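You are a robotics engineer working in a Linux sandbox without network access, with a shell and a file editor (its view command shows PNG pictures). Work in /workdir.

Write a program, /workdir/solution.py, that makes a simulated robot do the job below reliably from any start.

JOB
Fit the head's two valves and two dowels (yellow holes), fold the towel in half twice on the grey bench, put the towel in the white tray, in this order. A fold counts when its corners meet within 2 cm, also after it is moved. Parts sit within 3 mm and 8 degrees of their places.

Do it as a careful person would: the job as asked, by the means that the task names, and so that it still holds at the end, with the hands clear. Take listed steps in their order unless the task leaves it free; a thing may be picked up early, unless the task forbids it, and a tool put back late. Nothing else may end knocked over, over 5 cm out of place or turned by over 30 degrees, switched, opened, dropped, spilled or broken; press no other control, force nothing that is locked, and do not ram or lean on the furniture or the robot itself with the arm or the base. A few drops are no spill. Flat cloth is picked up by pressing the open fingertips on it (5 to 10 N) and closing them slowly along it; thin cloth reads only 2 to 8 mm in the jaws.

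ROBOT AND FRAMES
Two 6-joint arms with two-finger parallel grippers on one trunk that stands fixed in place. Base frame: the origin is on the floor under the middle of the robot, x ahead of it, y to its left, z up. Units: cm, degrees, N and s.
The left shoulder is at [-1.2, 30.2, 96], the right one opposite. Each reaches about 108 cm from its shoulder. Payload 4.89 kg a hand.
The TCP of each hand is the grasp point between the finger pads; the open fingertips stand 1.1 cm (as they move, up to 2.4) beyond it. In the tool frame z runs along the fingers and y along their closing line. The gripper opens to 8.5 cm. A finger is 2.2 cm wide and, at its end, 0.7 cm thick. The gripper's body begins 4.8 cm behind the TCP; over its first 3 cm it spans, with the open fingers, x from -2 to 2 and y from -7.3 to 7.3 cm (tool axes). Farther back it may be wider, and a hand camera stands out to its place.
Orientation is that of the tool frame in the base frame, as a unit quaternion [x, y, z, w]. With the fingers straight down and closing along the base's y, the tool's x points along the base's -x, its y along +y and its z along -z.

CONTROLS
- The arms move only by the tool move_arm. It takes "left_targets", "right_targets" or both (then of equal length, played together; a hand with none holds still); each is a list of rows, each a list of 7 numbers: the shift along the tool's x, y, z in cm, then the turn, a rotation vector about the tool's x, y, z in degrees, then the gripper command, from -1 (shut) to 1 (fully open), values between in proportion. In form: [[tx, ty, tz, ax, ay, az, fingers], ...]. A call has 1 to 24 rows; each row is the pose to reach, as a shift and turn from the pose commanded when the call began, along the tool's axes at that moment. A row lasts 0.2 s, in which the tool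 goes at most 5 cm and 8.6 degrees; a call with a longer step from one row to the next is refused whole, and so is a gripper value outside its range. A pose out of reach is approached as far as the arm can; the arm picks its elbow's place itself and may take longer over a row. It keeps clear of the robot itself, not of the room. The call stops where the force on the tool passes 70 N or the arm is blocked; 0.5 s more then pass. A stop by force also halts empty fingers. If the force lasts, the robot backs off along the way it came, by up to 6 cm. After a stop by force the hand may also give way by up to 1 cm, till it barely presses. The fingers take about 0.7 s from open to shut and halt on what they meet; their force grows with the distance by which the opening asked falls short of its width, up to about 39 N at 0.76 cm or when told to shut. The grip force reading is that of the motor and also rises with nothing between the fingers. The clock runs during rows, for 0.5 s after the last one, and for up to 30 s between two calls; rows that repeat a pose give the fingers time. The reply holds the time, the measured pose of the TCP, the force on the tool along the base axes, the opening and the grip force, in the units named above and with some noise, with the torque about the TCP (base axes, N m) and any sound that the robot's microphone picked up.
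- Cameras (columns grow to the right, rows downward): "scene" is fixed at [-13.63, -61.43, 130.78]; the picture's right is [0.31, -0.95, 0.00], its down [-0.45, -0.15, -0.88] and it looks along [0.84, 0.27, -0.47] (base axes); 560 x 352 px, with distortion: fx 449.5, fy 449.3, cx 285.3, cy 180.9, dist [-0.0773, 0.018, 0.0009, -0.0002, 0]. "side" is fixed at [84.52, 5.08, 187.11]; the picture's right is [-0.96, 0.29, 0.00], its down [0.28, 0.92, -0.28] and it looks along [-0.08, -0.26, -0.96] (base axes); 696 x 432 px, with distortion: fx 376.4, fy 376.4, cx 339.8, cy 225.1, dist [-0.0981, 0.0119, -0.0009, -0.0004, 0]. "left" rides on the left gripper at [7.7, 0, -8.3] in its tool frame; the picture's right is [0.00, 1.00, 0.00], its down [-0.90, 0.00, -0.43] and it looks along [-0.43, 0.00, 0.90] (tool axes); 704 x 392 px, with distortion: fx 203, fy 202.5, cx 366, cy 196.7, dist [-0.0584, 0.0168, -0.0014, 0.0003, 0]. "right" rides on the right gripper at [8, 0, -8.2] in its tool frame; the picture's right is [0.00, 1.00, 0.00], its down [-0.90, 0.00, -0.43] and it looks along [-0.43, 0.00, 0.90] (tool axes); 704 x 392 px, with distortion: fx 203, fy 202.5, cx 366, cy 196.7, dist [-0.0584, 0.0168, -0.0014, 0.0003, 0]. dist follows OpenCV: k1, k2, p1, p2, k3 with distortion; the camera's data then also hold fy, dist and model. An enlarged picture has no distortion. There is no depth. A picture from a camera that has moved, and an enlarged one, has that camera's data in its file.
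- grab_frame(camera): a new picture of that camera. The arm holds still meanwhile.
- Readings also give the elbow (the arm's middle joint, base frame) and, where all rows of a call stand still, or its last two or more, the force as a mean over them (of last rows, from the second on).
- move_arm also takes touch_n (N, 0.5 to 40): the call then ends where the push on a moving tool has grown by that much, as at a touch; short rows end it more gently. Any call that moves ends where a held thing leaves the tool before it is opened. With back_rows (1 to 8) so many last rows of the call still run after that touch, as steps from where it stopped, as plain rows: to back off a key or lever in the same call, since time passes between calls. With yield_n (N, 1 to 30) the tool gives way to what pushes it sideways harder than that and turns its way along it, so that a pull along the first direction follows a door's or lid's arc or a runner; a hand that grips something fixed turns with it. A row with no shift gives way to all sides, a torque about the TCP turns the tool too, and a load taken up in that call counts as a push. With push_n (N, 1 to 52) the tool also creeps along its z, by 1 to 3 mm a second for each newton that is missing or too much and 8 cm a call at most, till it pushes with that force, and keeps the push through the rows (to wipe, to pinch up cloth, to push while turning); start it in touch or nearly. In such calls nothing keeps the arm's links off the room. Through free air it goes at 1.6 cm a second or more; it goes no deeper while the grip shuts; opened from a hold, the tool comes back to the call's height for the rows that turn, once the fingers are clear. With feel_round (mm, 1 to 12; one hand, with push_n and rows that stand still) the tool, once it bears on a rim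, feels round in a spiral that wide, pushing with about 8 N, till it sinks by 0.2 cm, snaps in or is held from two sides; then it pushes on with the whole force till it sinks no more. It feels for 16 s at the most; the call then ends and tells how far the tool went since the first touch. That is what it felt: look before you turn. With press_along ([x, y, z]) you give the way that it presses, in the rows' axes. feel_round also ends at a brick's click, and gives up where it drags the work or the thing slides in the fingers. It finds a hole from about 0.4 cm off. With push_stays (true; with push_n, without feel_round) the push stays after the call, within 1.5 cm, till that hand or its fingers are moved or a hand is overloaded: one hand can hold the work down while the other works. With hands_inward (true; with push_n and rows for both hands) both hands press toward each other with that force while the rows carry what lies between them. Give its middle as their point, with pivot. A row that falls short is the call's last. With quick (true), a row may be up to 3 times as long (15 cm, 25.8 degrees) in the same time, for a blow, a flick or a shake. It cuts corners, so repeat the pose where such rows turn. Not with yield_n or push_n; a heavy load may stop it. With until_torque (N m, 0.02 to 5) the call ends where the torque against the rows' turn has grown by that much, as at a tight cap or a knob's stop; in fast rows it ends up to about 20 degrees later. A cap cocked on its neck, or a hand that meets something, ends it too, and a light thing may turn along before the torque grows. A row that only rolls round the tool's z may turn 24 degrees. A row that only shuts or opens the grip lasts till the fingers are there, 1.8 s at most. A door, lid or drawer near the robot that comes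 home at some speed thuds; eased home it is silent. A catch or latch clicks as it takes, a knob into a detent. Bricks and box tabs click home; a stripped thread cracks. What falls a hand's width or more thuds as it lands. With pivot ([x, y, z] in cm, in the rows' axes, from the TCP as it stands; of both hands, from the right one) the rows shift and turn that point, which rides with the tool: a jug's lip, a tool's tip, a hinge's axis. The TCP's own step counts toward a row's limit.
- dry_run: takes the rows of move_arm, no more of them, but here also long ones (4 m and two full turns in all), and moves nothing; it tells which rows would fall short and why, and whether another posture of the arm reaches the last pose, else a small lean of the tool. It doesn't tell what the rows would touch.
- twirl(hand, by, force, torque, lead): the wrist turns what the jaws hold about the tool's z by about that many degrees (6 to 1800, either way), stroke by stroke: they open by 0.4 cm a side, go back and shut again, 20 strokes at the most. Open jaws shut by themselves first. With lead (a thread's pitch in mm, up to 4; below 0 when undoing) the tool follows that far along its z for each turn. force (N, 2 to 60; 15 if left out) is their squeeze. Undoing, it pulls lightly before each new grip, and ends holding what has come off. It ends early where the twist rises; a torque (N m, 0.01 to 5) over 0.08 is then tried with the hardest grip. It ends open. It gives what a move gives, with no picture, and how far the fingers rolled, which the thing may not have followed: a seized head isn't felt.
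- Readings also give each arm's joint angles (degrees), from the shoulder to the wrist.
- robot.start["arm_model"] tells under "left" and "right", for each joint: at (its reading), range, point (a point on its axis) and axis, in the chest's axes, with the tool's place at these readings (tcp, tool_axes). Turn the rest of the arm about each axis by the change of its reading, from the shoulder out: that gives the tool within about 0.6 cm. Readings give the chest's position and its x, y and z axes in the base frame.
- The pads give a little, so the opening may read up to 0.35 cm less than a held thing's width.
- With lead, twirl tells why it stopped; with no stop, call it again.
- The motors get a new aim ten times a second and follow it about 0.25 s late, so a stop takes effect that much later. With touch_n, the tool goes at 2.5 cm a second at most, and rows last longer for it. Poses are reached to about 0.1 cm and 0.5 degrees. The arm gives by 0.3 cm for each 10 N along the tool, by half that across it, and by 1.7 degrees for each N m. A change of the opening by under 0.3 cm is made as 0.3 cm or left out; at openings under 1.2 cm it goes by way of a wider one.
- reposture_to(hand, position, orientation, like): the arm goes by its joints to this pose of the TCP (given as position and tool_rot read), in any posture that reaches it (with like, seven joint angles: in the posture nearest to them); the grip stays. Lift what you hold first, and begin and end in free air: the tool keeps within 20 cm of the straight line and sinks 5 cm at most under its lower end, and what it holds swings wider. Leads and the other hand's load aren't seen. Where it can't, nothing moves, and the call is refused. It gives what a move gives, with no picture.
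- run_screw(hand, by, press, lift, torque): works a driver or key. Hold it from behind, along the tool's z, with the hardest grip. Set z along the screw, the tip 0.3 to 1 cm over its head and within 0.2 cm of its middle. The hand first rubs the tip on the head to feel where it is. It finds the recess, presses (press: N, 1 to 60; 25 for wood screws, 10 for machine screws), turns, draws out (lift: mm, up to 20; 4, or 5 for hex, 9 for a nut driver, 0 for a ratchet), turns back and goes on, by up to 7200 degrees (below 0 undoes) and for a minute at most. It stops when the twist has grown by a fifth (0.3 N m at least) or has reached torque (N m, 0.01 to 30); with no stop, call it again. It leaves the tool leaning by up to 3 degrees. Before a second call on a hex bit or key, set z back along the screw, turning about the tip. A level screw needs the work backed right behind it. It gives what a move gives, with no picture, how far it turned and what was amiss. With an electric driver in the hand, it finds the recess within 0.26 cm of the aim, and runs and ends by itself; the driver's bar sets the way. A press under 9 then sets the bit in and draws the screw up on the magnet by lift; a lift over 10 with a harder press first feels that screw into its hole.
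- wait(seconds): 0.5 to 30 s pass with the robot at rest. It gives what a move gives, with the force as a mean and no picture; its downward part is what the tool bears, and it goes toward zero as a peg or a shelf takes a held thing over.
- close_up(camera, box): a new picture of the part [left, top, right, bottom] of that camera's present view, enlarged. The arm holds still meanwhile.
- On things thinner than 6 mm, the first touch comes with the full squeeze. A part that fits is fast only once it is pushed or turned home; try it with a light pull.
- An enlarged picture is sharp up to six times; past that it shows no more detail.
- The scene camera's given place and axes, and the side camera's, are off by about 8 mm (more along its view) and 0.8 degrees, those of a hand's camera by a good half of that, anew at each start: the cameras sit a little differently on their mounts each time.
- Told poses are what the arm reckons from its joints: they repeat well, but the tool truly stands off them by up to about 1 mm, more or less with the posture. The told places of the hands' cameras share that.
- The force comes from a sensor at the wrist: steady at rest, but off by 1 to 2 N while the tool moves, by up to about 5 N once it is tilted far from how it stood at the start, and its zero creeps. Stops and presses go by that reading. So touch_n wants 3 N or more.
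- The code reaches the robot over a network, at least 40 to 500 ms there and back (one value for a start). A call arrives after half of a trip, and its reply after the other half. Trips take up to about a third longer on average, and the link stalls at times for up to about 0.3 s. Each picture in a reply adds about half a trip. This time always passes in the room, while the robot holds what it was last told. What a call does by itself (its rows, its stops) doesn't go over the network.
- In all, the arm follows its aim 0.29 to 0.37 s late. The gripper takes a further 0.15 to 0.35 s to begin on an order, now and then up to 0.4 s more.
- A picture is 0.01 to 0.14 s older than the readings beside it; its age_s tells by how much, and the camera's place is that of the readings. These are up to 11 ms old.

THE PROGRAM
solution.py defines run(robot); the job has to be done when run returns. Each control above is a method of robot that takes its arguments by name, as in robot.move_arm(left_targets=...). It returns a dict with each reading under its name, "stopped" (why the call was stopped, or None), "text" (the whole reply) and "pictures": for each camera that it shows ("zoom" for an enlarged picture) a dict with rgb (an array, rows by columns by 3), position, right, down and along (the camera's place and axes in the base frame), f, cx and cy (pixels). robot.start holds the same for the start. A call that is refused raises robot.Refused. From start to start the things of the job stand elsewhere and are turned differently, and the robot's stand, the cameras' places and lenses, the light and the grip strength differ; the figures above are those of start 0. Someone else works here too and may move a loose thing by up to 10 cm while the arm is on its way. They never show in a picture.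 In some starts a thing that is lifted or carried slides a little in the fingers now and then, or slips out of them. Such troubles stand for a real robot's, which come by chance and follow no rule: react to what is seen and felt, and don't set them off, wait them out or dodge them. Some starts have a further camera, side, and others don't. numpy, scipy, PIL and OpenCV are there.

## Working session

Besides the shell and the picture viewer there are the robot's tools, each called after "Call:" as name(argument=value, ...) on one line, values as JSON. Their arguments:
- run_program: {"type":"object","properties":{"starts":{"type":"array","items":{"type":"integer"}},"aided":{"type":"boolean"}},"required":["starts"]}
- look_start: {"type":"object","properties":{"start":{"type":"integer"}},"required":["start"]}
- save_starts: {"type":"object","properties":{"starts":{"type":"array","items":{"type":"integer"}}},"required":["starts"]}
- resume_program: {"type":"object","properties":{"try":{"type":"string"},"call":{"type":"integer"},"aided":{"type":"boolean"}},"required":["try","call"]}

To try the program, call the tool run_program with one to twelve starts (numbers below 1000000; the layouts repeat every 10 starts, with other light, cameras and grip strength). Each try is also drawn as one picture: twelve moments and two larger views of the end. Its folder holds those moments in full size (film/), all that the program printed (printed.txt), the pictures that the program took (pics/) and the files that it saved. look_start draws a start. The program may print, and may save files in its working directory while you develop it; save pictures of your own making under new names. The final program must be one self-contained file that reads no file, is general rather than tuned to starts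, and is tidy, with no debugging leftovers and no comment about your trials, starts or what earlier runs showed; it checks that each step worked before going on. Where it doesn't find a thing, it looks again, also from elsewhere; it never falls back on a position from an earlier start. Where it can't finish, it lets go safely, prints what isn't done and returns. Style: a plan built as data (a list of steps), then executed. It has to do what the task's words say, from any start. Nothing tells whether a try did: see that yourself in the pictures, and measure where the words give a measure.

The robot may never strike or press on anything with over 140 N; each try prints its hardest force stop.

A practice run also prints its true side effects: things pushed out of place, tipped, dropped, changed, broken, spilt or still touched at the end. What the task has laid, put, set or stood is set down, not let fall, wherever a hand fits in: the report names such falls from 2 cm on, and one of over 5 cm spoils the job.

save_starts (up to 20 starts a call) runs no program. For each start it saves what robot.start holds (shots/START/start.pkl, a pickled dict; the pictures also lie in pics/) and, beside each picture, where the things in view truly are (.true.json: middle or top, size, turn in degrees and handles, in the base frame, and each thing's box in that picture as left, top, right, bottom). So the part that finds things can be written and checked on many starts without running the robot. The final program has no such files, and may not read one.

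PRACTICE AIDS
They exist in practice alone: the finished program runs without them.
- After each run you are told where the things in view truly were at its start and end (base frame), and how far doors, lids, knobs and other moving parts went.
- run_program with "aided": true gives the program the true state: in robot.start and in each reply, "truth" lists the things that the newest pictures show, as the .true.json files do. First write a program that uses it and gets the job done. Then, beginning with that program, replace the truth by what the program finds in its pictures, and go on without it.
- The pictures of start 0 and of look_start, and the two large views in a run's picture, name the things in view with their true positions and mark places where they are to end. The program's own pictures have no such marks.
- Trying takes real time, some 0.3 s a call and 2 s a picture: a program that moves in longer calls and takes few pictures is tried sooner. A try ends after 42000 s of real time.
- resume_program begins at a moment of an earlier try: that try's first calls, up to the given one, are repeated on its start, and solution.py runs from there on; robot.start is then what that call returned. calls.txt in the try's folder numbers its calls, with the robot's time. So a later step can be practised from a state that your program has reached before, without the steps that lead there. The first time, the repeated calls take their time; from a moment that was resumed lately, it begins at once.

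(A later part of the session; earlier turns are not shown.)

```bash
cd /workdir && cat build.sh && cat src/0* 2>/dev/null; cat src/10_geometry.py src/20_arm.py
```

```text
#!/bin/sh
# build.sh        -> final program;  build.sh eN -> experiment with hooks
cd /workdir
if [ -z "$1" ]; then cat src/*.py > solution.py; else cat src/*.py dev/dbg.py dev/common.py dev/$1.py > solution.py; fi
python3 -m py_compile solution.py
"""Fits two valves and two dowels into a cylinder head, folds a towel twice and lays it in a tray.

Units are cm, degrees and N. A pose is [x, y, z, lean_x, lean_y, yaw]: the place of the shut
fingertips, how far the fingers point from straight down toward +x and +y, and their roll.
"""
import functools
import itertools
from collections import namedtuple

import cv2
import numpy as np
from scipy import ndimage
from scipy.optimize import least_squares, minimize
from scipy.spatial.transform import Rotation

# ---------------------------------------------------------------- geometry

LEFT, RIGHT = "left", "right"
UP = np.array([0.0, 0.0, 1.0])
FINGERS_DOWN = np.diag([-1.0, 1.0, -1.0])
TIP = 2.4
FULL_OPENING = 8.53


class Setback(Exception):
    """A step did not work out."""


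def unit(v):
    v = np.asarray(v, float)
    return v / max(np.linalg.norm(v), 1e-9)


def length(v):
    return float(np.linalg.norm(v))


def cross(a, b):
    return np.array([a[1] * b[2] - a[2] * b[1], a[2] * b[0] - a[0] * b[2], a[0] * b[1] - a[1] * b[0]])


def wrap(angle):
    return (angle + 180.0) % 360.0 - 180.0


def bearing(v):
    return float(np.degrees(np.arctan2(v[1], v[0])))


def heading(angle):
    return np.array([np.cos(np.radians(angle)), np.sin(np.radians(angle)), 0.0])


def turn(rotation_vector):
    return cv2.Rodrigues(np.radians(np.asarray(rotation_vector, float)))[0]


def turn_of(matrix):
    return Rotation.from_matrix(matrix).as_rotvec(degrees=True)


def at_height(points, z):
    points = np.asarray(points, float)[..., :2]
    return np.concatenate([points, np.full(points.shape[:-1] + (1,), float(z))], axis=-1)


def make_pose(place, lean=(0.0, 0.0), yaw=0.0):
    return np.array([*place, *lean[:2], yaw], float)


def shifted(pose, shift):
    return np.r_[pose[:3] + shift, pose[3:]]


def axes_of(pose):
    return turn([pose[4], -pose[3], 0.0]) @ turn([0.0, 0.0, pose[5]]) @ FINGERS_DOWN


def pose_from(place, axes):
    along = axes[:, 2]
    lean = unit(along[:2]) * np.degrees(np.arctan2(length(along[:2]), -along[2]))
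    upright = turn([-lean[1], lean[0], 0.0]) @ axes
    return make_pose(place, lean, bearing(-upright[:, 0]))


def between(start, end, step, angle):
    """The poses after start up to end, at most step cm and angle degrees apart."""
    change = end - start
    count = max(length(change[:3]) / step, 1.1 * length(change[3:]) / angle, 1.0)
    return np.linspace(start, end, int(np.ceil(count)) + 1)[1:]


def climb(score, start, steps, rounds=200):
    """The values near start at which the score is highest, and that score."""
    start, steps = np.asarray(start, float), np.asarray(steps, float)
    simplex = np.vstack([np.zeros(len(start)), np.eye(len(start))])
    fit = minimize(lambda v: -score(start + v * steps), simplex[0], method="Nelder-Mead",
                   options={"initial_simplex": simplex, "xatol": 0.03, "fatol": np.inf, "maxfev": rounds})
    return start + fit.x * steps, -fit.fun


def tip_retreat(opening):
    """How far the fingertips stand behind their shut place at this opening."""
    return 5.7 - np.sqrt(5.7 ** 2 - (opening / 2 - 0.6) ** 2)


# ---------------------------------------------------------------- arms and clearance

class Box:
    """An upright box that the arms keep clear of."""

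    def __init__(self, middle, size, yaw=0.0):
        self.middle, self.half = np.asarray(middle, float), np.asarray(size, float) / 2
        self.yaw, self.axes = yaw, turn([0.0, 0.0, yaw])

    @classmethod
    def spanning(cls, low, high):
        return cls(np.add(low, high) / 2, np.subtract(high, low))

    def corners(self, margin=0.0):
        signs = np.array(list(itertools.product((-1, 1), repeat=3)))
        return self.middle + (signs * (self.half + margin)) @ self.axes.T

    def edges(self, eye):
        """Points on the four edges of the top, and the edges' directions."""
        corners = self.corners()[[1, 3, 7, 5]]
        sides = np.roll(corners, -1, axis=0) - corners
        points = corners[:, None] + np.linspace(0.1, 0.9, 12)[:, None] * sides[:, None]
        return points.reshape(-1, 3), np.repeat([unit(side) for side in sides], 12, axis=0)

    def distance(self, points):
        beyond = np.abs((points - self.middle) @ self.axes) - self.half
        return np.linalg.norm(np.maximum(beyond, 0), axis=-1) + np.minimum(beyond.max(axis=-1), 0)


@functools.cache
def hand_spheres(opening):
    """Spheres (x, y, z, radius) that cover the hand, in tool axes from the shut fingertips."""
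    end, gap = -tip_retreat(opening), opening / 2
    spheres = [(0, 0, z, 4.6) for z in (-14, -17, -20, -23)] + [(0, 0, -28, 5.8)]
    spheres += [(-4.2, 0, -11.8, 2.6), (-4.2, 0, -13.8, 2.6), (8.2, 0.7, -12.4, 2.8), (8.2, -0.7, -12.4, 2.8)]
    for side in (-1, 1):
        spheres += [(x, side * (gap + 0.35), end - 0.35, 0.4) for x in (-0.75, 0, 0.75)]
        spheres += [(x, side * (gap + 0.65), end - z, 0.7) for x in (-0.5, 0.5) for z in (1.4, 2.4, 3.4)]
        joint = np.array([0, side * (gap + 1.7), end - 5.2, 1.8])
        knuckle = np.array([0, side * (5.4 + 0.1 * opening), -9.3 - 0.2 * opening, 1.9])
        spheres += [*np.linspace(joint, knuckle, 4), (0, side * 1.5, -9.5, 2.7)]
    return np.array(spheres, float)


class Arm:
    """Kinematics of one arm in its elbow-up, wrist-down posture."""

    def __init__(self, model, chest):
        points, axes = np.array(model["point"]), np.array(model["axis"])
        self.base = points[0] + chest
        self.offset = (points[5] - points[0]) @ axes[1]
        self.forearm_offset = (points[4] - points[0]) @ axes[1]
        self.upper = length(cross(points[3] - points[1], axes[1]))
        self.fore = length(points[4] - points[3])
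        self.wrist = abs((points[6] - points[5]) @ axes[5])
        self.hand = abs((np.array(model["tcp"]) - points[5]) @ axes[6]) + TIP
        self.load = np.zeros((0, 4))

    def solve(self, pose):
        """Spheres that cover the arm's links, the roll of the last joint and the arm's bearing."""
        axes = axes_of(pose)
        centre = pose[:3] - self.hand * axes[:, 2] - self.base
        radius = length(centre[:2])
        if radius < 25:
            return None
        aim = bearing(centre) - np.degrees(np.arcsin(self.offset / radius))
        out, side = heading(aim), heading(aim + 90)
        link = cross(side, axes[:, 2])
        if length(link) < 0.35:
            return None
        link = unit(link)
        wrist = centre + self.wrist * link - self.offset * side
        span = length(wrist)
        if not 25 < span < self.upper + self.fore - 1.0:
            return None
        along = (self.upper ** 2 - self.fore ** 2 + span ** 2) / (2 * span)
        elbow = along * wrist / span + np.sqrt(self.upper ** 2 - along ** 2) * cross(wrist / span, side)
        if link @ out > 0.5:
            return None
        inward = np.sign(self.offset) * side
        spheres = [(*(p + self.forearm_offset * side), 5.0) for p in np.linspace(elbow, wrist, 8)]
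        spheres += [(*(wrist - 1.0 * inward), 5.5), (*(wrist + 7 * inward), 5.0), (*elbow, 8.0)]
        spheres += [(*(centre + k * link), 5.3) for k in (5.0, self.wrist + 1.5)]
        spheres = np.array(spheres) + [*self.base, 0.0]
        roll = np.degrees(np.arctan2(link @ axes[:, 1], link @ axes[:, 0]))
        return spheres, roll, aim

    def unwound(self, pose):
        """The same pose, with the yaw that lies within the last joint's range."""
        solved = self.solve(pose)
        if solved is None:
            return pose
        near = solved[1] + solved[2]
        return np.r_[pose[:5], near + wrap(pose[5] - near)]

    def spheres(self, pose, opening):
        """Spheres that cover the hand, its load and the arm, or None where the pose is out of reach."""
        solved = self.solve(pose)
        if solved is None or abs(solved[1]) > 168 or abs(pose[5] - solved[1] - solved[2]) > 120:
            return None
        hand = np.vstack([hand_spheres(round(opening, 1)), self.load])
        hand[:, :3] = pose[:3] + hand[:, :3] @ axes_of(pose).T
        return np.vstack([hand, solved[0]])

    def clearance(self, pose, opening, obstacles):
        """The least room to spare, of which parts far from the fingertips need more."""
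        spheres = self.spheres(pose, opening)
        if spheres is None:
            return -100.0
        radii = spheres[:, 3] + np.minimum(0.025 * np.linalg.norm(spheres[:, :3] - pose[:3], axis=1), 0.6)
        return min(float((thing.distance(spheres[:, :3]) - radii).min()) for thing in obstacles)


class Spheres:
    """An obstacle that is made up of spheres."""

    def __init__(self, spheres):
        self.spheres = np.asarray(spheres, float)

    def distance(self, points):
        apart = np.linalg.norm(points[..., None, :] - self.spheres[:, :3], axis=-1)
        return (apart - self.spheres[:, 3]).min(axis=-1)
```

```bash
cd /workdir && cat src/30_view.py src/40_rig.py
```

```text
# ---------------------------------------------------------------- pictures

class View:
    """A picture with its camera; mount is the camera's shift and turn from its told place."""

    def __init__(self, picture, mount=np.zeros(6), hidden=()):
        self.picture, self.hidden = picture, hidden
        self.rgb = np.asarray(picture["rgb"])
        left, _, right = np.linalg.svd(np.array([picture[k] for k in ("right", "down", "along")]).T)
        self.place = np.asarray(picture["position"]) + left @ right @ mount[:3]
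        self.axes = left @ right @ turn(mount[3:])
        self.focal = np.array([picture["f"], picture.get("fy") or picture["f"]])
        self.centre = np.array([picture["cx"], picture["cy"]])
        self.dist = np.zeros(5) if picture.get("dist") is None else np.asarray(picture["dist"], float)

    def project(self, points):
        local = (np.asarray(points, float) - self.place) @ self.axes
        depth = np.maximum(local[..., 2], 1e-3)
        x, y = np.clip(local[..., 0] / depth, -9, 9), np.clip(local[..., 1] / depth, -9, 9)
        k1, k2, p1, p2, k3 = self.dist
        r2 = x * x + y * y
        radial = 1 + r2 * (k1 + r2 * (k2 + r2 * k3))
        bent = [x * radial + 2 * p1 * x * y + p2 * (r2 + 2 * x * x),
                y * radial + p1 * (r2 + 2 * y * y) + 2 * p2 * x * y]
        return np.stack(bent, axis=-1) * self.focal + self.centre

    def rays(self, pixels):
        plain = (np.asarray(pixels, float).reshape(-1, 1, 2) - self.centre) / self.focal
        plain = cv2.undistortPoints(plain, np.eye(3), self.dist)[:, 0]
        return at_height(plain, 1.0) @ self.axes.T

    def on_level(self, pixels, z):
        rays = self.rays(pixels)
        return self.place + rays * ((z - self.place[2]) / rays[:, 2:])

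    def sample(self, image, points):
        """The image's values where the points show; zero outside of it."""
        pixels = self.project(points).astype(np.float32)
        grid = pixels.reshape(-1, pixels.shape[-2], 2)
        values = cv2.remap(image, grid[..., 0], grid[..., 1], cv2.INTER_LINEAR)
        return values.reshape(pixels.shape[:-1] + image.shape[2:])

    def smooth(self, sigma):
        return cv2.GaussianBlur(self.rgb.astype(np.float32), (0, 0), sigma)

    def open_part(self):
        """An image that is 1 where the robot is not in the way."""
        mask = np.ones(self.rgb.shape[:2], np.float32)
        for corners in self.hidden:
            if ((corners - self.place) @ self.axes[:, 2]).min() > 0.3:
                pixels = np.clip(self.project(corners), -5000, 5000).astype(np.int32)
                cv2.fillConvexPoly(mask, cv2.convexHull(pixels), 0.0)
        return mask


class Chart:
    """A level grid of places, rows along x and columns along y, with scale cells per cm."""

    def __init__(self, low, high, scale):
        self.low, self.scale = np.asarray(low[:2], float), scale
        xs, ys = (np.arange(low[k], high[k], 1 / scale) for k in (0, 1))
        self.places = np.stack(np.meshgrid(xs, ys, indexing="ij"), axis=-1)

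    def draw(self, view, image, z):
        return view.sample(image, at_height(self.places, z))

    def place(self, cells):
        """The places of cells that are given as (column, row)."""
        return self.low + np.asarray(cells, float)[..., ::-1] / self.scale

    def cell(self, places):
        return ((np.asarray(places, float)[..., :2] - self.low) * self.scale)[..., ::-1]


# ---------------------------------------------------------------- the robot

def finger_outlines(opening):
    """Corner sets, in tool axes from the shut fingertips, of what a hand's camera sees of it."""
    end, gap = -tip_retreat(opening), opening / 2
    parts = [list(itertools.product((-2.2, 2.2), (-4.2, 4.2), (-7.0, -9.5)))]
    for side in (-1, 1):
        pad = [(gap - 0.15, end + 0.2), (gap + 0.9, end + 0.2), (gap + 1.5, end - 0.6),
               (gap + 1.6, end - 4.2), (gap - 0.15, end - 4.2)]
        links = [(gap - 0.2, end - 3.7), (gap + 3.3, end - 4.2), (7.3, -9.0), (0.8, -9.0)]
        parts.append([(x, side * y, z) for x in (-1.3, 1.3) for y, z in pad])
        parts.append([(x, side * y, z) for x in (-2.1, 2.1) for y, z in links])
    return [np.array(part, float) for part in parts]


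class Rig:
    """The robot's controls in terms of poses in the base frame."""

    def __init__(self, robot):
        self.robot, self.state = robot, robot.start
        chest = np.array(robot.start["chest position"], float)
        self.arms = {hand: Arm(robot.start["arm_model"][hand], chest) for hand in (LEFT, RIGHT)}
        self.asked = {hand: self.opening(hand) for hand in self.arms}
        self.mounts = {hand: np.zeros(6) for hand in self.arms}
        self.obstacles = {}

    def call(self, control, **arguments):
        reply = getattr(self.robot, control)(**arguments)
        if "left_position" in reply and "right_position" in reply:
            self.state = reply
        return reply

    def tool(self, hand):
        axes = Rotation.from_quat(self.state[hand + "_tool_rot"]).as_matrix()
        return np.array(self.state[hand + "_position"], float), axes

    def pose(self, hand):
        tcp, axes = self.tool(hand)
        return self.arms[hand].unwound(pose_from(tcp + TIP * axes[:, 2], axes))

    def opening(self, hand):
        return float(self.state[hand + "_opening"])

    def force(self, hand):
        return np.array(self.state[hand + "_contact_force"], float)

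    def row(self, hand, pose, opening):
        tcp, axes = self.tool(hand)
        goal = axes_of(pose)
        shift = axes.T @ (pose[:3] - TIP * goal[:, 2] - tcp)
        fingers = np.clip(2 * opening / FULL_OPENING - 1, -1, 1)
        return [round(float(v), 4) for v in (*shift, *turn_of(axes.T @ goal), fingers)]

    def play(self, paths, openings=None, **options):
        """Runs through one pose a row, for one hand or both. Tells why it stopped early, or None."""
        count = len(next(iter(paths.values())))
        calls = -(-count // 22)
        for part in np.array_split(np.arange(count), calls):
            targets = {}
            for hand, path in paths.items():
                widths = (openings or {}).get(hand, [self.asked[hand]] * count)
                targets[hand + "_targets"] = [self.row(hand, path[k], widths[k]) for k in part]
                self.asked[hand] = widths[part[-1]]
            reply = self.call("move_arm", **targets, **options)
            stopped = reply["stopped"] or next((key for key in reply if "out of reach" in key), None)
            if stopped:
                return stopped
        return None

    def move(self, hand, *poses, step=4.0, angle=8.0, opening=None, **options):
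        """Goes straight from pose to pose."""
        if opening is not None:
            self.asked[hand] = opening
        stations = [self.pose(hand)] + [self.arms[hand].unwound(pose) for pose in poses]
        path = np.vstack([between(a, b, step, angle) for a, b in zip(stations, stations[1:])])
        return self.play({hand: path}, **options)

    def move_both(self, goals, step=3.0, angle=8.0, **options):
        """Takes the hands through their lists of poses in step with each other."""
        paths = {hand: [self.pose(hand)] for hand in goals}
        for poses in zip(*goals.values()):
            ends = {hand: self.arms[hand].unwound(pose) for hand, pose in zip(goals, poses)}
            count = max(len(between(paths[hand][-1], ends[hand], step, angle)) for hand in goals)
            for hand, path in paths.items():
                path.extend(np.linspace(path[-1], ends[hand], count + 1)[1:])
        return self.play({hand: path[1:] for hand, path in paths.items()}, **options)

    def shift(self, hand, by, **options):
        return self.move(hand, shifted(self.pose(hand), np.asarray(by, float)), **options)

    def grip(self, hand, opening, rows=1, **options):
        """Sets the opening in so many even steps and tells what it then reads."""
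        widths = [*np.linspace(self.opening(hand), opening, rows + 1)[1:], opening]
        self.play({hand: [self.pose(hand)] * len(widths)}, {hand: widths}, **options)
        return self.opening(hand)

    def stand(self, hand, rows, **options):
        return self.play({hand: [self.pose(hand)] * rows}, **options)

    def surroundings(self, hand, without=()):
        """All that this hand and its arm keep clear of, the other arm included."""
        things = [thing for name, thing in self.obstacles.items() if name not in without]
        other = LEFT if hand == RIGHT else RIGHT
        spheres = self.arms[other].spheres(self.pose(other), self.opening(other))
        if spheres is not None and other not in without:
            things.append(Spheres(spheres + [0, 0, 0, 0.5]))
        return things

    def clearance(self, hand, pose, opening, without=()):
        arm = self.arms[hand]
        return arm.clearance(arm.unwound(pose), opening, self.surroundings(hand, without))

    def route(self, hand, goal, opening):
        """The shortest of some simple ways to the goal that keeps clear of everything."""
        arm, things = self.arms[hand], self.surroundings(hand)
        start, goal = self.pose(hand), arm.unwound(goal)
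        margins = [min(arm.clearance(pose, opening, things) - 0.2, 2.0) for pose in (start, goal)]
        if margins[1] < -0.2:
            raise Setback(f"the {hand} hand has no room at {np.round(goal[:3])}")

        def is_clear(a, b):
            for pose in between(a, b, 2.0, 6.0):
                needed = min(2.0, *(margin + 0.1 * length(pose[:3] - end[:3])
                                    for margin, end in zip(margins, (start, goal))))
                if arm.clearance(pose, opening, things) < needed:
                    return False
            return True

        def withdrawn(pose, rise, inward):
            hub = np.array([62.0, arm.base[1] if hand == RIGHT else 5.0, pose[2]])
            return shifted(pose, rise * UP + inward * (hub - pose[:3]))

        ways = [[goal]]
        for rise, inward in itertools.product((0, 5, 12, 22), (0.0, 0.25, 0.6, 1.0)):
            first, last = withdrawn(start, rise, inward), withdrawn(goal, rise, inward)
            ways += [[first, goal], [last, goal], [(first + last) / 2, goal], [first, last, goal]]
            ways.append([withdrawn(start, rise, 0), first, last, withdrawn(goal, rise, 0), goal])
        ways.sort(key=lambda way: sum(length(b[:3] - a[:3]) + 1 for a, b in zip([start] + way, way)))
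        for way in ways:
            if all(is_clear(a, b) for a, b in zip([start] + way, way)):
                return way
        raise Setback(f"the {hand} hand has no clear way to {np.round(goal[:3])}")

    def travel(self, hand, goal, opening=None, **options):
        """Goes to a pose through free air."""
        widest = max(self.opening(hand), opening or 0.0)
        stopped = self.move(hand, *self.route(hand, goal, widest), opening=opening, **options)
        if stopped or length(self.pose(hand)[:3] - goal[:3]) > 1.0:
            raise Setback(f"the {hand} hand did not arrive ({stopped or 'out of reach'})")

    def view(self, camera, picture):
        hidden = []
        cube = np.array(list(itertools.product((-0.85, 0.85), repeat=3)))
        for hand, arm in self.arms.items():
            pose, opening = self.pose(hand), self.opening(hand)
            spheres = arm.spheres(pose, opening)
            if hand == camera:
                hidden += [pose[:3] + part @ axes_of(pose).T for part in finger_outlines(opening)]
            elif spheres is not None:
                hidden += [sphere[:3] + sphere[3] * cube for sphere in spheres]
        return View(picture, self.mounts.get(camera, np.zeros(6)), hidden)

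    def look(self, camera):
        return self.view(camera, self.call("grab_frame", camera=camera)["pictures"][camera])

    def lens(self, hand, pose):
        """The view, without a new picture, that a hand's camera has at a pose."""
        start, picture = self.robot.start, dict(self.robot.start["pictures"][hand])
        axes = axes_of(pose)
        change = axes @ Rotation.from_quat(start[hand + "_tool_rot"]).as_matrix().T
        offset = np.subtract(picture["position"], start[hand + "_position"])
        picture.update({k: change @ picture[k] for k in ("right", "down", "along")})
        picture["position"] = pose[:3] - TIP * axes[:, 2] + change @ offset
        return View(picture, self.mounts[hand])

    def zoom(self, hand, place, radius):
        """An enlarged picture of what lies within the radius of a place."""
        lens = self.lens(hand, self.pose(hand))
        pixels = lens.project(place + radius * np.vstack([lens.axes.T, -lens.axes.T]))
        size = np.array(lens.rgb.shape[1::-1])
        low = np.clip(pixels.min(axis=0), 0, size - 40)
        high = np.clip(pixels.max(axis=0), low + 40, size)
        reply = self.call("close_up", camera=hand, box=[int(v) for v in (*low, *high)])
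        return self.view(hand, reply["pictures"]["zoom"])

    def facing(self, hand, place, distance, lean, yaw, off_axis=(0.0, 0.0)):
        """The pose at which a hand's camera has the place at this distance and off its axis."""
        lens = self.lens(hand, make_pose((0, 0, 0), lean, yaw))
        return make_pose(place - lens.place - distance * lens.axes @ unit([*off_axis, 1.0]), lean, yaw)

    def inspect(self, hand, points, distance, wish, unlike=(), rise=0.25):
        """An enlarged picture of the points, from where they are in sight along about the wished way."""
        place = points.mean(axis=0)
        choices = []
        for lean_x, lean_y, yaw in itertools.product(range(-15, 46, 10), range(-35, 36, 10), range(-120, 121, 30)):
            pose = self.facing(hand, place, distance, (lean_x, lean_y), yaw, (0.0, -rise))
            eye = self.lens(hand, pose).place
            way = unit(place - eye)
            sight = points[:, None] - np.arange(1.5, 13, 0.8)[:, None] * way
            hidden = np.any([thing.distance(sight) < 0.1 for thing in self.obstacles.values()
                             if isinstance(thing, Box)], axis=(0, 2)).mean()
            alike = sum(max(0.0, 0.5 - length(way - unit(place - view.place))) for view in unlike)
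            effort = 0.002 * length(pose[3:] - self.pose(hand)[3:])
            choices.append((length(way - unit(wish)) + 2 * hidden + 2 * alike + effort, pose))
        self.travel(hand, self.first_free(hand, choices, self.opening(hand), 1.2))
        return self.zoom(hand, place, np.linalg.norm(points - place, axis=1).max() + 1.5)

    def first_free(self, hand, choices, opening, room):
        """Of pairs of cost and pose, the cheapest pose that has this much room."""
        for _, pose in sorted(choices, key=lambda choice: choice[0]):
            if self.clearance(hand, pose, opening) > room:
                return pose
        raise Setback(f"the {hand} hand has no room")
```

```bash
cd /workdir && cat src/50_head.py src/52_boxes.py src/54_parts.py
```

```text
# ---------------------------------------------------------------- finding the head

BENCH = 73.0
DECK = BENCH + 10.0
RING_RADIUS, RING_SPACING = 0.815, 9.07


def circle(centre, radius, count=48):
    """Points on level circles, one row of them for each radius."""
    return centre + np.multiply.outer(radius, np.array([heading(a) for a in np.arange(count) * 360 / count]))


def fit_circle(points):
    """The centre, radius and scatter of points on a level circle."""
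    flat = points[:, :2]
    *centre, rest = np.linalg.lstsq(np.c_[2 * flat, np.ones(len(flat))], (flat ** 2).sum(axis=1), rcond=None)[0]
    radii = np.linalg.norm(flat - centre, axis=1)
    return np.array([*centre, points[0, 2]]), radii.mean(), radii.std()


def outlines(mask, least=1):
    found = cv2.findContours(mask.astype(np.uint8), cv2.RETR_EXTERNAL, cv2.CHAIN_APPROX_NONE)[0]
    return sorted((line[:, 0] for line in found if len(line) >= least), key=cv2.contourArea, reverse=True)


def yellow_rings(view):
    """The centre and the outer edge's pixels of each yellow ring that shows whole."""
    image = view.smooth(0.8)
    yellow = np.minimum(image[..., 0], 1.15 * image[..., 1]) - image[..., 2]
    rings = []
    for line in outlines((yellow > 0.42 * image.max(axis=2)) & (yellow > 14), 16):
        hull = cv2.convexHull(line)[:, 0]
        if len(hull) < 6:
            continue
        centre, radius, scatter = fit_circle(view.on_level(hull, DECK))
        if abs(radius - RING_RADIUS) > 0.17 or scatter > 0.06:
            continue
        radii = np.linspace(radius - 0.15, radius + 0.2, 36)
        values = view.sample(yellow, circle(centre, radii))
        values = values - values[-4:].mean(axis=0)
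        inside = np.clip(values / np.maximum(values[:4].mean(axis=0), 1), 0, 1).sum(axis=0)
        edge = centre + circle(np.zeros(3), 1.0) * (radii[0] + 0.01 * (inside - 0.5))[:, None]
        rings.append((centre, view.project(edge)))
    return rings


def ring_pair(rings, slack):
    pairs = [pair for pair in itertools.combinations(rings, 2)
             if abs(length(pair[0][0] - pair[1][0]) - RING_SPACING) < slack]
    return pairs[0] if pairs else None


def fit_rings(views, holes, mount=None):
    """Refines the two dowel holes' places and, where none is given, the camera's mount."""
    seen = [(view.picture, k, edge) for view in views for centre, edge in yellow_rings(view)
            for k, hole in enumerate(holes) if length(centre - hole) < 3.5]
    if min(sum(k == hole for _, k, _ in seen) for hole in (0, 1)) < (4 if mount is None else 1):
        raise Setback("the yellow holes do not show")

    def misfit(values):
        lens, deck = (values[4:10], DECK + values[10]) if mount is None else (mount, holes[0][2])
        errors = [np.linalg.norm(View(picture, lens).on_level(edge, deck)[:, :2] - values[2 * k:2 * k + 2], axis=1)
                  - RING_RADIUS for picture, k, edge in seen]
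        return np.concatenate(errors + [values[4:] * ([0.05] * 6 + [2.0])])

    fit = least_squares(misfit, np.r_[holes[0][:2], holes[1][:2], np.zeros(7)], loss="soft_l1", f_scale=0.03)
    if np.median(np.abs(fit.fun)) > 0.05:
        raise Setback("the views of the yellow holes disagree")
    deck = DECK + fit.x[10] if mount is None else holes[0][2]
    return at_height(fit.x[:4].reshape(2, 2), deck), fit.x[4:10]


class Head:
    """The cylinder head. Its measures are given in the frame of its two yellow holes."""

    GUIDES = {"big": (1.055, -0.985, -3.65), "small": (-1.305, 0.905, -3.65)}
    BOLT_HOLES = ((0.25, -5.0, 0.0), (-0.9, 4.9, 0.0))
    SEAT_DEPTH = 1.6

    def __init__(self, holes):
        self.holes, self.middle = holes, holes.mean(axis=0)
        self.yaw = bearing(holes[1] - holes[0])

    @classmethod
    def seen_in(cls, views, holes):
        """Of the two ways round that the head may lie, the one whose bolt holes are dark."""
        def contrast(head):
            values = [view.sample(view.smooth(1.0)[..., 1], circle(head.place(hole), [0.3, 0.8]))
                      for view in views for hole in cls.BOLT_HOLES]
            return np.mean([np.log((outer + 10) / (inner + 10)) * (inner > 0) * (outer > 0) for inner, outer in values])

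        return max((cls(holes), cls(holes[::-1])), key=contrast)

    def place(self, local):
        return self.middle + turn([0.0, 0.0, self.yaw]) @ local

    def guide(self, size):
        return self.place(self.GUIDES[size])

    def boxes(self):
        return {"head": Box(self.place((-0.25, 0.6, -5.0)), (17.8, 17.5, 10.0), self.yaw - 125.2),
                "pipe": Box(self.place((7.6, -6.8, -6.0)), (3.4, 4.4, 8.0), self.yaw - 125.2)}


# ---------------------------------------------------------------- finding the block and the tray

BENCH_LOW, BENCH_HIGH = np.array([57.4, -74.5]), np.array([109.6, 16.8])
BLOCK_SIZE, TRAY_SIZE = (14.0, 5.0, 3.6), (28.0, 21.5, 2.8)


def warmth(view):
    """How much redder than the picture's greys each pixel is: wood is warm, the towel is cold."""
    image = view.smooth(0.7) + 3
    ratio = np.log(image[..., 0] / image[..., 2])
    greys = ratio[(np.abs(ratio) < 0.3) & (image[..., 1] > 25)]
    return ratio - np.float32(np.percentile(greys, 30) if len(greys) else 0)


def woodness(view):
    return np.clip((warmth(view) - 0.42) / 0.12, -1, 1) * view.open_part()


def whiteness(view):
    shade, free = np.log(view.smooth(0.7).min(axis=2) + 3), view.open_part()
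    chart = Chart(BENCH_LOW, BENCH_HIGH, 1)
    on_bench = chart.draw(view, shade, BENCH)[chart.draw(view, free * (np.abs(warmth(view)) < 0.4), BENCH) > 0.99]
    if len(on_bench) < 50:
        return 0 * free
    return np.clip((shade - np.float32(np.percentile(on_bench, 45)) - 0.25) / 0.1, -1, 1) * free


def find_box(views, likeness, size):
    """The box of this size on the bench whose outline best encloses what looks like it, or None."""
    marks = [likeness(view) for view in views]
    chart = Chart(BENCH_LOW - 3, BENCH_HIGH, 3)
    drawn = np.array([chart.draw(view, mark, BENCH + size[2]) for view, mark in zip(views, marks)])
    agreed = (drawn.sum(axis=0) > 0.3 * np.abs(drawn).sum(axis=0) + 0.1).astype(np.uint8)
    lines = outlines(cv2.morphologyEx(agreed, cv2.MORPH_OPEN, np.ones((7, 7), np.uint8)))
    if not lines or cv2.contourArea(lines[0]) < 0.3 * size[0] * size[1] * chart.scale ** 2:
        return None
    middle, _, yaw = cv2.minAreaRect(chart.place(lines[0]).astype(np.float32))
    sums = [np.cumsum(np.pad(mark, 1), axis=1) for mark in marks]

    def box(values):
        return Box((*values[:2], BENCH + size[2] / 2), size, values[2])

    def enclosed(values):
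        total = 0.0
        for view, running in zip(views, sums):
            hull = cv2.convexHull(view.project(box(values).corners()).astype(np.float32))[:, 0] + [0.5, 1]
            line = np.vstack([np.linspace(a, b, 40) for a, b in zip(hull, np.roll(hull, -1, axis=0))])
            along = ndimage.map_coordinates(running, ((line[1:] + line[:-1]) / 2).T[::-1], order=1, mode="nearest")
            total += along @ np.diff(line[:, 1])
        return total

    fits = [climb(enclosed, (*middle, yaw + quarter), (0.6, 0.6, 3.0)) for quarter in (0, 90)]
    return box(max(fits, key=lambda fit: fit[1])[0])


# ---------------------------------------------------------------- finding valves and dowels

Kind = namedtuple("Kind", "name length top_radius radius shank")
BIG_VALVE = Kind("big valve", 7.8, 1.4, 0.275, 1.5)
SMALL_VALVE = Kind("small valve", 7.8, 1.2, 0.275, 1.5)
DOWEL = Kind("dowel", 2.0, 0.45, 0.45, 0.1)
VALVES = (BIG_VALVE, SMALL_VALVE)


class Part:
    """A valve or a dowel: the middle of its upper end and the way from there to its tip."""

    def __init__(self, kind, top, axis):
        self.kind, self.top, self.axis = kind, np.asarray(top, float), unit(axis)
        self.middle, self.tip = self.at(kind.length / 2), self.at(kind.length)

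    @classmethod
    def lying(cls, kind, place, yaw, level=BENCH):
        """The part as it rests on its side, on its tip or on the bench's front edge."""
        way = heading(yaw)
        borne = np.clip((place[0] - BENCH_LOW[0] - 0.2) / max(-way[0], 1e-3), 3.0, 7.7)
        slope = (kind.top_radius - kind.radius) / borne
        return cls(kind, at_height(place, level + kind.top_radius), way - slope * UP)

    def at(self, depth):
        return self.top + np.multiply.outer(depth, self.axis)

    def carried(self, start, end):
        """The part after the hand that holds it has gone from one pose to another."""
        change = axes_of(end) @ axes_of(start).T
        return Part(self.kind, end[:3] + change @ (self.top - start[:3]), change @ self.axis)

    def across(self, eye):
        side = unit(cross(self.axis, self.middle - eye))
        return side, cross(side, self.axis)

    def spheres(self):
        kind, (side, far) = self.kind, self.across(self.middle + [1.0, 2.0, 9.0])
        ring = circle(np.zeros(3), kind.top_radius - kind.radius, 10)[:, :2] @ [side, far]
        points = np.vstack([self.at(np.arange(0.3, kind.length, 0.6)), self.at(0.2) + ring])
        return np.c_[points, np.full(len(points), kind.radius)]

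    def edges(self, eye):
        """Points on the edges that show from the eye, and the edges' directions: shank first, then top."""
        kind, (side, far) = self.kind, self.across(eye)
        shank = self.at(np.linspace(kind.shank, kind.length - 0.2, 10))
        outward, around = COMPASS @ [side, far], COMPASS @ [far, -side]
        end = [3, 5, 7, 9] if (self.tip - eye) @ self.axis < 0 else [15, 17, 19, 21]
        points = [shank + kind.radius * side, shank - kind.radius * side,
                  self.tip + kind.radius * outward[end], self.at(0.03) + kind.top_radius * outward]
        return np.vstack(points), np.vstack([np.tile(self.axis, (20, 1)), around[end], around])


COMPASS = circle(np.zeros(3), 1.0, 24)[:, :2]


class Edges:
    """The edges in some views, at a blur in cm as seen at a place."""

    def __init__(self, views, place, blur):
        self.views, self.fields = views, []
        for view in views:
            sigma = max(0.8, blur * view.focal[0] / length(place - view.place))
            shade = np.log(view.smooth(sigma) + 12)
            right, down = (cv2.Sobel(shade, -1, *order) * (sigma / 8) for order in ((1, 0), (0, 1)))
            strength = (right ** 2 + down ** 2).mean(axis=2) + 0.015 ** 2
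            free = view.open_part()
            self.fields.append(np.dstack([(right ** 2 - down ** 2).mean(axis=2) / strength * free,
                                          (2 * right * down).mean(axis=2) / strength * free, free]))

    def agreement(self, part):
        """How well the shank's edges and the top's show, each from -1 to 1."""
        matches, weights = np.zeros(2), np.full(2, 8.0)
        for view, field in zip(self.views, self.fields):
            points, directions = part.edges(view.place)
            x, y = (view.project(points + 0.02 * directions) - view.project(points)).T
            values = view.sample(field, points)
            match = (values[:, 0] * (y * y - x * x) - values[:, 1] * 2 * x * y) / (x * x + y * y + 1e-12)
            matches += match.reshape(2, -1).sum(axis=1)
            weights += values[:, 2].reshape(2, -1).sum(axis=1)
        return matches / weights

    def score(self, part):
        shank, top = self.agreement(part)
        return (shank + top + min(shank, top)) / 3

    def fit(self, make, start, steps):
        values, score = climb(lambda values: self.score(make(values)), start, steps)
        return make(values), score

    def fit_lying(self, part, kinds, step=0.2):
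        level = part.top[2] - part.kind.top_radius
        fits = [self.fit(lambda v: Part.lying(kind, v, v[2], level), (*part.top[:2], bearing(part.axis)),
                         (step, step, 15 * step)) for kind in kinds]
        return max(fits, key=lambda fit: fit[1])


def streaks(view, level, span, count=8):
    """The middles and bearings of thin things of this length that stand out from a level surface."""
    chart = Chart(BENCH_LOW - [5, 1], BENCH_HIGH, 6)
    image = chart.draw(view, (70 * np.log(view.smooth(0.6) / 8 + 1)).astype(np.uint8), level + 0.7)
    free = ndimage.binary_erosion(chart.draw(view, view.open_part(), level + 0.7) > 0.99)
    contrast = np.abs(image - cv2.medianBlur(image, 17).astype(np.float32)).max(axis=2)
    marks = np.clip((contrast - 4) / 8, 0, 1) * free
    offsets = Chart((-8, -8), (8.1, 8.1), chart.scale).places
    answers, yaws = [], np.arange(0, 180, 7.5)
    for yaw in yaws:
        along, off = np.abs(offsets @ heading(yaw)[:2]), np.abs(offsets @ heading(yaw + 90)[:2])
        core, flanks = (along < span / 2) & (off < 0.3), (along < span / 2) & (np.abs(off - 1.1) < 0.25)
        beyond = (np.abs(along - span - 1.5) < 1) & (off < 0.3)
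        kernel = core / core.sum() - 0.6 * flanks / flanks.sum() - 0.8 * beyond / beyond.sum()
        answers.append(cv2.filter2D(marks, -1, kernel.astype(np.float32)))
    best, found = np.max(answers, axis=0), []
    while len(found) < count and best.max() > 0.25:
        cell = np.unravel_index(best.argmax(), best.shape)
        found.append((chart.places[cell], yaws[np.argmax([answer[cell] for answer in answers])]))
        best[np.linalg.norm(chart.places - chart.places[cell], axis=-1) < 0.6 * span] = 0
    return found


def find_lying(views, kinds, level=BENCH):
    """The parts of these kinds that may lie on a level surface, with their scores, best first."""
    kind, found = kinds[0], []
    edges = Edges(views, at_height((BENCH_LOW + BENCH_HIGH) / 2, level), 0.1)
    span = 0.8 * (kind.length - kind.shank)
    for middle, yaw in [streak for view in views for streak in streaks(view, level, span)]:
        guesses = [Part.lying(kind, middle - share * kind.length * heading(way)[:2], way, level)
                   for way in (yaw, yaw + 180) for share in np.arange(0.2, 0.85, 0.03)]
        guess = max(guesses, key=edges.score)
        if edges.score(guess) > 0.1:
            found.append(edges.fit_lying(guess, kinds))
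    distinct = []
    for part, score in sorted(found, key=lambda fit: -fit[1]):
        if all(Spheres(other.spheres()).distance(part.spheres()[:, :3]).min() > 0.2 or
               length(other.middle - part.middle) > 0.6 * kind.length for other, _ in distinct):
            distinct.append((part, score))
    return distinct
```

```bash
cd /workdir && for f in dev/dbg.py dev/common.py dev/lib.py dev/show.py dev/e18.py dev/e19.py /tmp/a.py; do echo "#### $f"; cat $f; done; echo; cut -c1-300 runs/023_start10/printed.txt | head -30; ls runs/023_start10
```

```text
#### dev/dbg.py
# ---- development hooks
import pickle, time
ARM_MODEL={'left': {'at': [31.33, 24.16, 0.0, 69.09, 93.24, 90.09, 31.34], 'range': [[-170.0, 170.0], [-95.0, 112.0], [0.0, 0.0], [2.0, 164.0], [-66.0, 273.0], [-170.0, 170.0], [-175.0, 175.0]], 'point': [[6.0, 42.0, 0.0], [-1.18, 30.21, 0.0], [-1.18, 30.21, 0.0], [20.5, 32.36, 38.78], [53.93, 12.01, 36.55], [47.32, 1.16, 36.55], [55.87, -4.03, 26.55]], 'axis': [[0.0, 0.0, -1.0], [0.52, 0.8542, 0.0], [0.0, 0.0, 0.0], [0.52, 0.8542, 0.0], [-0.52, -0.8542, 0.0], [0.8542, -0.52, -0.0003], [-0.0006, -0.0015, 1.0]], 'slides': [False, False, False, False, False, False, False], 'tcp': [55.88, -4.01, 12.34], 'tool_axes': [[-1.0, -0.0001, -0.0006], [-0.0001, 1.0, 0.0015], [0.0006, 0.0015, -1.0]]}, 'right': {'at': [-38.17, -15.92, 0.0, 119.69, 103.8, 89.96, -38.13], 'range': [[-170.0, 170.0], [-95.0, 112.0], [0.0, 0.0], [2.0, 164.0], [-66.0, 273.0], [-170.0, 170.0], [-175.0, 175.0]], 'point': [[6.0, -42.0, 0.0], [14.53, -31.15, 0.0], [14.53, -31.15, 0.0], [-2.73, -34.25, 40.87], [27.2, -57.78, 31.54], [35.05, -47.79, 31.54], [42.92, -53.97, 21.55]], 'axis': [[0.0, 0.0, 1.0], [0.618, 0.7862, 0.0], [0.0, 0.0, 0.0], [0.618, 0.7862, 0.0], [-0.618, -0.7862, 0.0], [-0.7862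, 0.618, -0.0006], [0.0009, 0.0001, -1.0]], 'slides': [False, False, False, False, False, False, False], 'tcp': [42.93, -53.97, 7.34], 'tool_axes': [[-1.0, 0.0007, -0.0009], [0.0007, 1.0, 0.0001], [0.0009, 0.0001, -1.0]]}}
def P(*a): print(*[np.round(x,2).tolist() if isinstance(x,(np.ndarray,float,np.floating)) else x for x in a],flush=True)
def tru(rig,name):
    return [t for t in (rig.truth or []) if t['name']==name]
_call=Rig.call
def _c(self,control,**k):
    r=_call(self,control,**k)
    if r.get('truth'): self.truth=r['truth']
    self.ncall=getattr(self,'ncall',0)+1
    known=('stopped','text','truth','pictures','time_s','chest position','chest axes')
    extra={a:b for a,b in r.items() if a not in known and not a.startswith(('left_','right_')) and 'joints allow' not in a and not a.startswith('stopped')}
    if control=='move_arm' and (extra or (r['stopped'] and 'as much as was asked' not in r['stopped'])): print('   [%d]'%self.ncall,r['stopped'],extra,flush=True)
    return r
Rig.call=_c; Rig.truth=None
_view=Rig.view
def _v(self,camera,picture):
    v=_view(self,camera,picture)
    p={a:b for a,b in picture.items() if a!='rgb'}
    pickle.dump(dict(picture=p,mount=self.mounts.get(camera,np.zeros(6)),hidden=v.hidden,truth=self.truth,camera=camera,poses={h:self.pose(h) for h in self.arms},openings={h:self.opening(h) for h in self.arms}),open('v%03d.pkl'%self.ncall,'wb'))
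    return v
Rig.view=_v
#### dev/common.py
def setup(robot):
    if 'arm_model' not in robot.start: robot.start['arm_model']=ARM_MODEL
    for h in (LEFT,RIGHT):
        if h not in robot.start['pictures']:
            robot.start['pictures'][h]=robot.grab_frame(camera=h)['pictures'][h]
    rig=Rig(robot); rig.truth=robot.start.get('truth')
    rig.obstacles=dict(bench=Box.spanning((57.4,-74.5,0),(109.6,16.8,73)),wall=Box.spanning((-50,-100,0),(130,-75,250)),back=Box.spanning((110,-100,0),(130,100,250)),shelf=Box.spanning((69.7,20,0),(115,120,200)))
    if rig.truth:
        for t in tru(rig,'scraped cylinder head'): rig.obstacles['head']=Box(t['centre'],t['size'],t['yaw'])
    return rig
def towel(rig):
    t=tru(rig,'towel')[0]; P('towel',t['own_corners'],t['lies_open'],t['top_z']); return np.array(t['own_corners'])
def st(rig,h,tag=''):
    s=rig.state; P(tag,rig.ncall,s['time_s'],rig.pose(h),'F',s[h+'_contact_force'],'o',s[h+'_opening'],s[h+'_grasp_force'])
def pinch0(rig,h,at,yaw,lean=(0,0),o=4,rows=3,push=7):
    g=make_pose(at_height(at,74),lean,yaw)
    rig.travel(h,shifted(g,3*UP),opening=o)
    rig.move(h,g,shifted(g,-1.5*UP),step=0.4,touch_n=4); st(rig,h,'touch')
    rig.stand(h,3,push_n=push); st(rig,h,'push')
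    rig.grip(h,0,rows,push_n=push); st(rig,h,'shut')
    rig.shift(h,2*UP,step=1); st(rig,h,'lift')
def resumed(robot):
    rig=setup(robot)
    for h in (LEFT,RIGHT):
        if rig.opening(h)<1.0: rig.asked[h]=0.0
    return rig
def go(rig,*ps,**o):
    for p in ps: P('  clear',np.array([rig.clearance(h,p[h],0,(LEFT,RIGHT,'bench')) for h in p]))
    rig.move_both({h:[p[h] for p in ps] for h in (LEFT,RIGHT)},**o); st(rig,LEFT); st(rig,RIGHT)
def pinch1(rig,h,at,yaw,o,lean=(0,0),slide=np.zeros(3),rows=14,push=7):
    g=make_pose(at_height(at,74.3-tip_retreat(o)),lean,yaw)
    rig.travel(h,shifted(g,4*UP),opening=o)
    rig.move(h,g,shifted(g,-1.8*UP),step=0.4,touch_n=4)
    rig.stand(h,3,push_n=push); p=rig.pose(h); st(rig,h,'push')
    ks=list(np.linspace(0,1,rows+1)[1:])
    rig.play({h:[shifted(p,k*slide) for k in ks]},{h:[o*(1-k) for k in ks]},push_n=push); st(rig,h,'shut')
    rig.shift(h,2*UP,step=1); st(rig,h,'lift')
def calibrated(rig):
    t=tru(rig,'scraped cylinder head')[0]
    dirF=t['yaw']+125.2; O=at_height(np.array(t['centre'])-turn([0,0,dirF])@[1.4,-0.55,0],83)
    vs=[]
    for d,lean,yaw,off in [(28,(25,0),0,(0,-0.2)),(20,(25,0),0,(0.6,-0.3)),(20,(25,0),0,(-0.6,-0.3)),(20,(5,15),70,(0,-0.2)),(20,(5,-15),-70,(0,-0.2))]:
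        rig.travel(RIGHT,rig.facing(RIGHT,O,d,lean,yaw,off),opening=0.0); vs.append(rig.zoom(RIGHT,O,6.2))
    holes,rig.mounts[RIGHT]=fit_rings(vs,[O-4.5*heading(dirF),O+4.5*heading(dirF)])
    head=Head.seen_in([View(v.picture,rig.mounts[RIGHT]) for v in vs],holes); P('head',head.holes.round(3).tolist(),head.yaw,dirF,rig.mounts[RIGHT].round(3).tolist())
    rig.obstacles.update(head.boxes()); return head
def tvalve(rig,size):
    t=tru(rig,size+' lapped valve')[0]; P(size,t['centre'],t['yaw'],t['tilt'])
    a=heading(t['yaw']+90)*np.sin(np.radians(t['tilt']))-UP*np.cos(np.radians(t['tilt']))
    return np.array(t['centre'])-3.9*a,a
def gaxes(a,n,th,side=1):
    th=np.radians(th); z=a*np.cos(th)+n*np.sin(th); x=side*(a*np.sin(th)-n*np.cos(th)); return np.c_[x,cross(z,x),z]
#### dev/lib.py
import glob,pickle,sys,os
for f in sorted(glob.glob('/workdir/src/*.py')): exec(compile(open(f).read(),f,'exec'))
from mont import mont
np.set_printoptions(precision=2,suppress=True,linewidth=160)
class Fake:
    def __init__(s,n): s.start=pickle.load(open(f'/workdir/shots/{n}/start.pkl','rb'))
def load(run,n,mount=None):
    run=glob.glob(f'/workdir/runs/{run}*')[0] if not os.path.isdir(str(run)) else run
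    d=pickle.load(open(f'{run}/v{n:03d}.pkl','rb'))
    vs=sorted(glob.glob(f'{run}/v[0-9]*.pkl'),key=lambda f:int(f.split('/v')[-1][:-4])); ps=sorted([f for f in glob.glob(f'{run}/pics/*.png')],key=lambda f:int(os.path.basename(f).split('_')[0]))
    f=ps[len(ps)-len(vs)+vs.index(f'{run}/v{n:03d}.pkl')]
    d['picture']['rgb']=cv2.imread(f)[:,:,::-1].copy()
    v=View(d['picture'],d['mount'] if mount is None else mount,d['hidden']); v.d=d
    return v
def bgr(v): return np.ascontiguousarray(v.rgb[:,:,::-1])
def views(run):
    run=glob.glob(f'/workdir/runs/{run}*')[0]
    return sorted(int(f.split('/v')[-1][:-4]) for f in glob.glob(f'{run}/v[0-9]*.pkl'))
#### dev/show.py
import sys; sys.path.insert(0,'/workdir/dev')
from lib import *
# show.py cols scale run:n,n,n run:n ...   (n=all for all)
ims=[];labs=[]
if os.path.exists('/tmp/m.png'): os.remove('/tmp/m.png')
for a in sys.argv[3:]:
    run,ns=a.split(':')
    vs=views(run)
    for n in (vs if ns=='all' else [vs[int(k)] if int(k)<0 else int(k) for k in ns.split(',')]):
        im=bgr(load(run,n))
        if os.environ.get('G'): im=(255*(im/255.)**float(os.environ['G'])).astype(np.uint8)
        ims.append(im); labs.append(f'{run}:{n}')
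mont(ims,'/tmp/m.png',int(sys.argv[1]),float(sys.argv[2]),labs)
#### dev/e18.py
def run(robot):
    rig=resumed(robot); R=RIGHT
    rig.mounts[R]=np.array([0.264, 0.249, -0.61, 0.867, 0.681, 0.368]); head=Head(np.array([[70.534, -51.308, 82.986], [77.964, -46.082, 82.986]])); rig.obstacles.update(head.boxes())
    rig.look(R)
    face,a=tvalve(rig,'big'); n=unit(-UP+a*a[2]); n=unit(n+0.27*heading(18)); th=55; d=2.9
    A=gaxes(a,n,th,-1); g=pose_from(face+d*a+0.1*A[:,2],A); P(g,rig.clearance(R,g,2))
    rig.travel(R,shifted(g,3*UP),opening=2); rig.zoom(R,face+3*a,6)
    rig.move(R,g,step=1,touch_n=4); st(rig,R); rig.zoom(R,face+3*a,5)
    rig.grip(R,0.8); rig.shift(R,0.5*A[:,2],step=0.1,touch_n=3); st(rig,R); rig.grip(R,0); st(rig,R,"shut"); rig.zoom(R,face+3*a,5); tvalve(rig,'big')
    p=rig.pose(R); loc=axes_of(p).T@(face+7.8*a-p[:3])
    def tip(): p=rig.pose(R); return p[:3]+axes_of(p)@loc
    rig.shift(R,4*UP,step=1); rig.zoom(R,face+3*a+4*UP,5); tvalve(rig,'big'); st(rig,R)
    G=head.guide('big')-0.35*UP
    def rep(tag):
        f=rig.force(R); rig.zoom(R,G+5*UP,5); t=tru(rig,'big lapped valve')[0]; P('  ',rig.ncall,rig.state['time_s'],tag,tip()-G,f,t['centre'],t['tilt'])
    A2=gaxes(-UP,heading(-55),th,-1); h=pose_from(G-A2@loc,A2)
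    rig.shift(R,14*UP); rig.travel(R,shifted(h,6*UP)); rig.stand(R,2); rep('over')
    rig.move(R,shifted(h,0.5*UP),step=1,touch_n=4); rep('near')
    P(rig.shift(R,-1.3*UP,step=0.15,touch_n=4)); rep('touch')
    A=rig.tool(R)[1]
    r=rig.call('move_arm',right_targets=[[0,0,0,0,0,0,-1]]*3,push_n=8,feel_round=4,press_along=[float(v) for v in A.T@-UP]); rep('felt')
    rig.grip(R,1.0); rep('loose')
    rig.grip(R,3.5); rep('open')
    rig.shift(R,6*UP); rep('away')
#### dev/e19.py
def run(robot):
    rig=setup(robot); R=RIGHT
    B=[160,10,572,240]
    def shot(pose):
        rig.travel(R,np.array(pose,float),opening=0.0); rig.view(R,rig.call('close_up',camera=R,box=B)['pictures']['zoom']); P('survey',rig.ncall)
    rig.travel(LEFT,make_pose((45,12,105)))
    shot((58,-52,104,15,0,0)); head=calibrated(rig)
    for p in [(66,-64,100,0,-18,90),(88,-64,100,12,-18,90),(88,-38,104,12,0,0),(74,-52,104,0,-10,0)]: shot(p)
    rig.look(R); P('wide',rig.ncall); T={t['name']:t for t in rig.truth}; D=[t['centre'] for t in tru(rig,'dowel sleeve')]
    t=T['valve block']; rig.obstacles['block']=Box(at_height(t['centre'],74.8),(5,14,3.6),t['yaw'])
    for name in ('big','small'):
        if name+' lapped valve' not in T: P('missing'); continue
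        rig.truth=list(T.values()); face,a=tvalve(rig,name); part=Part(BIG_VALVE,face,a); vs=[]
        for k in range(2):
            vs.append(rig.inspect(R,part.spheres()[::2,:3],24,(0.25,0,-1),vs)); P('close',name,rig.ncall)
    vs=[]
    for k in range(2):
        vs.append(rig.inspect(R,np.array(D),22,(0.25,0,-1),vs)); P('close dowel',rig.ncall)
#### /tmp/a.py
import sys,time; sys.path.insert(0,'/workdir/dev')
from lib import *
cal=pickle.load(open('/workdir/dev/cal015.pkl','rb'))
ims=[]
for s in range(10):
    holes,mount=cal[s]; head=Head(holes); run=f'015_start{s}'
    vs=[load(run,n,mount) for n in (2,4,6,8,10)]
    T={t['name']:t for t in load(run,12).d['truth']}
    for v in vs: v.hidden=list(v.hidden)+[b.corners() for b in head.boxes().values()]
    t0=time.time()
    b=find_box(vs,woodness,BLOCK_SIZE); tr=find_box(vs,whiteness,TRAY_SIZE); t1=time.time()
    print(s,'block',(b.middle-T['valve block']['centre'])[:2],round((b.yaw-T['valve block']['yaw'])%180-90,1),'tray',(tr.middle-T['white tray'].get('top',T['white tray'].get('centre')))[:2],round((tr.yaw-T['white tray']['yaw']+90)%180-90,1),round(t1-t0,1))
    tw=Box(T['towel']['centre'],(28,28,6))
    for v in vs: v.hidden+=[b.corners(0.1),tr.corners(0.1),tw.corners()]
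    f=find_lying(vs,VALVES); print('  t',round(time.time()-t1,1))
    for p,sc in f[:4]:
        t=min((T[k] for k in ('big lapped valve','small lapped valve')),key=lambda t:length(p.middle-t['centre']))
        print('    %.2f'%sc,p.kind.name,t['name'],p.middle-t['centre'],round(wrap(bearing(p.axis)-t['yaw']-90)))

survey 3
head [[64.104, -35.777, 83.186], [72.707, -38.668, 83.186]] -18.57 -18.8 [-0.627, 0.013, -0.936, -0.063, -0.404, 0.201]
survey 15
survey 17
survey 19
survey 21
wide 22
big [66.7, -69.8, 73.8] 112.0 82
close big 24
close big 26
small [75.7, -69.7, 73.7] 166.0 83
close small 28
close small 30
close dowel 32
close dowel 34
calls.txt
film
film.png
pics
printed.txt
solution.py
v003.pkl
v005.pkl
v007.pkl
v009.pkl
v011.pkl
v013.pkl
v015.pkl
v017.pkl
v019.pkl
v021.pkl
v022.pkl
v024.pkl
v026.pkl
v028.pkl
v030.pkl
v032.pkl
v034.pkl
```

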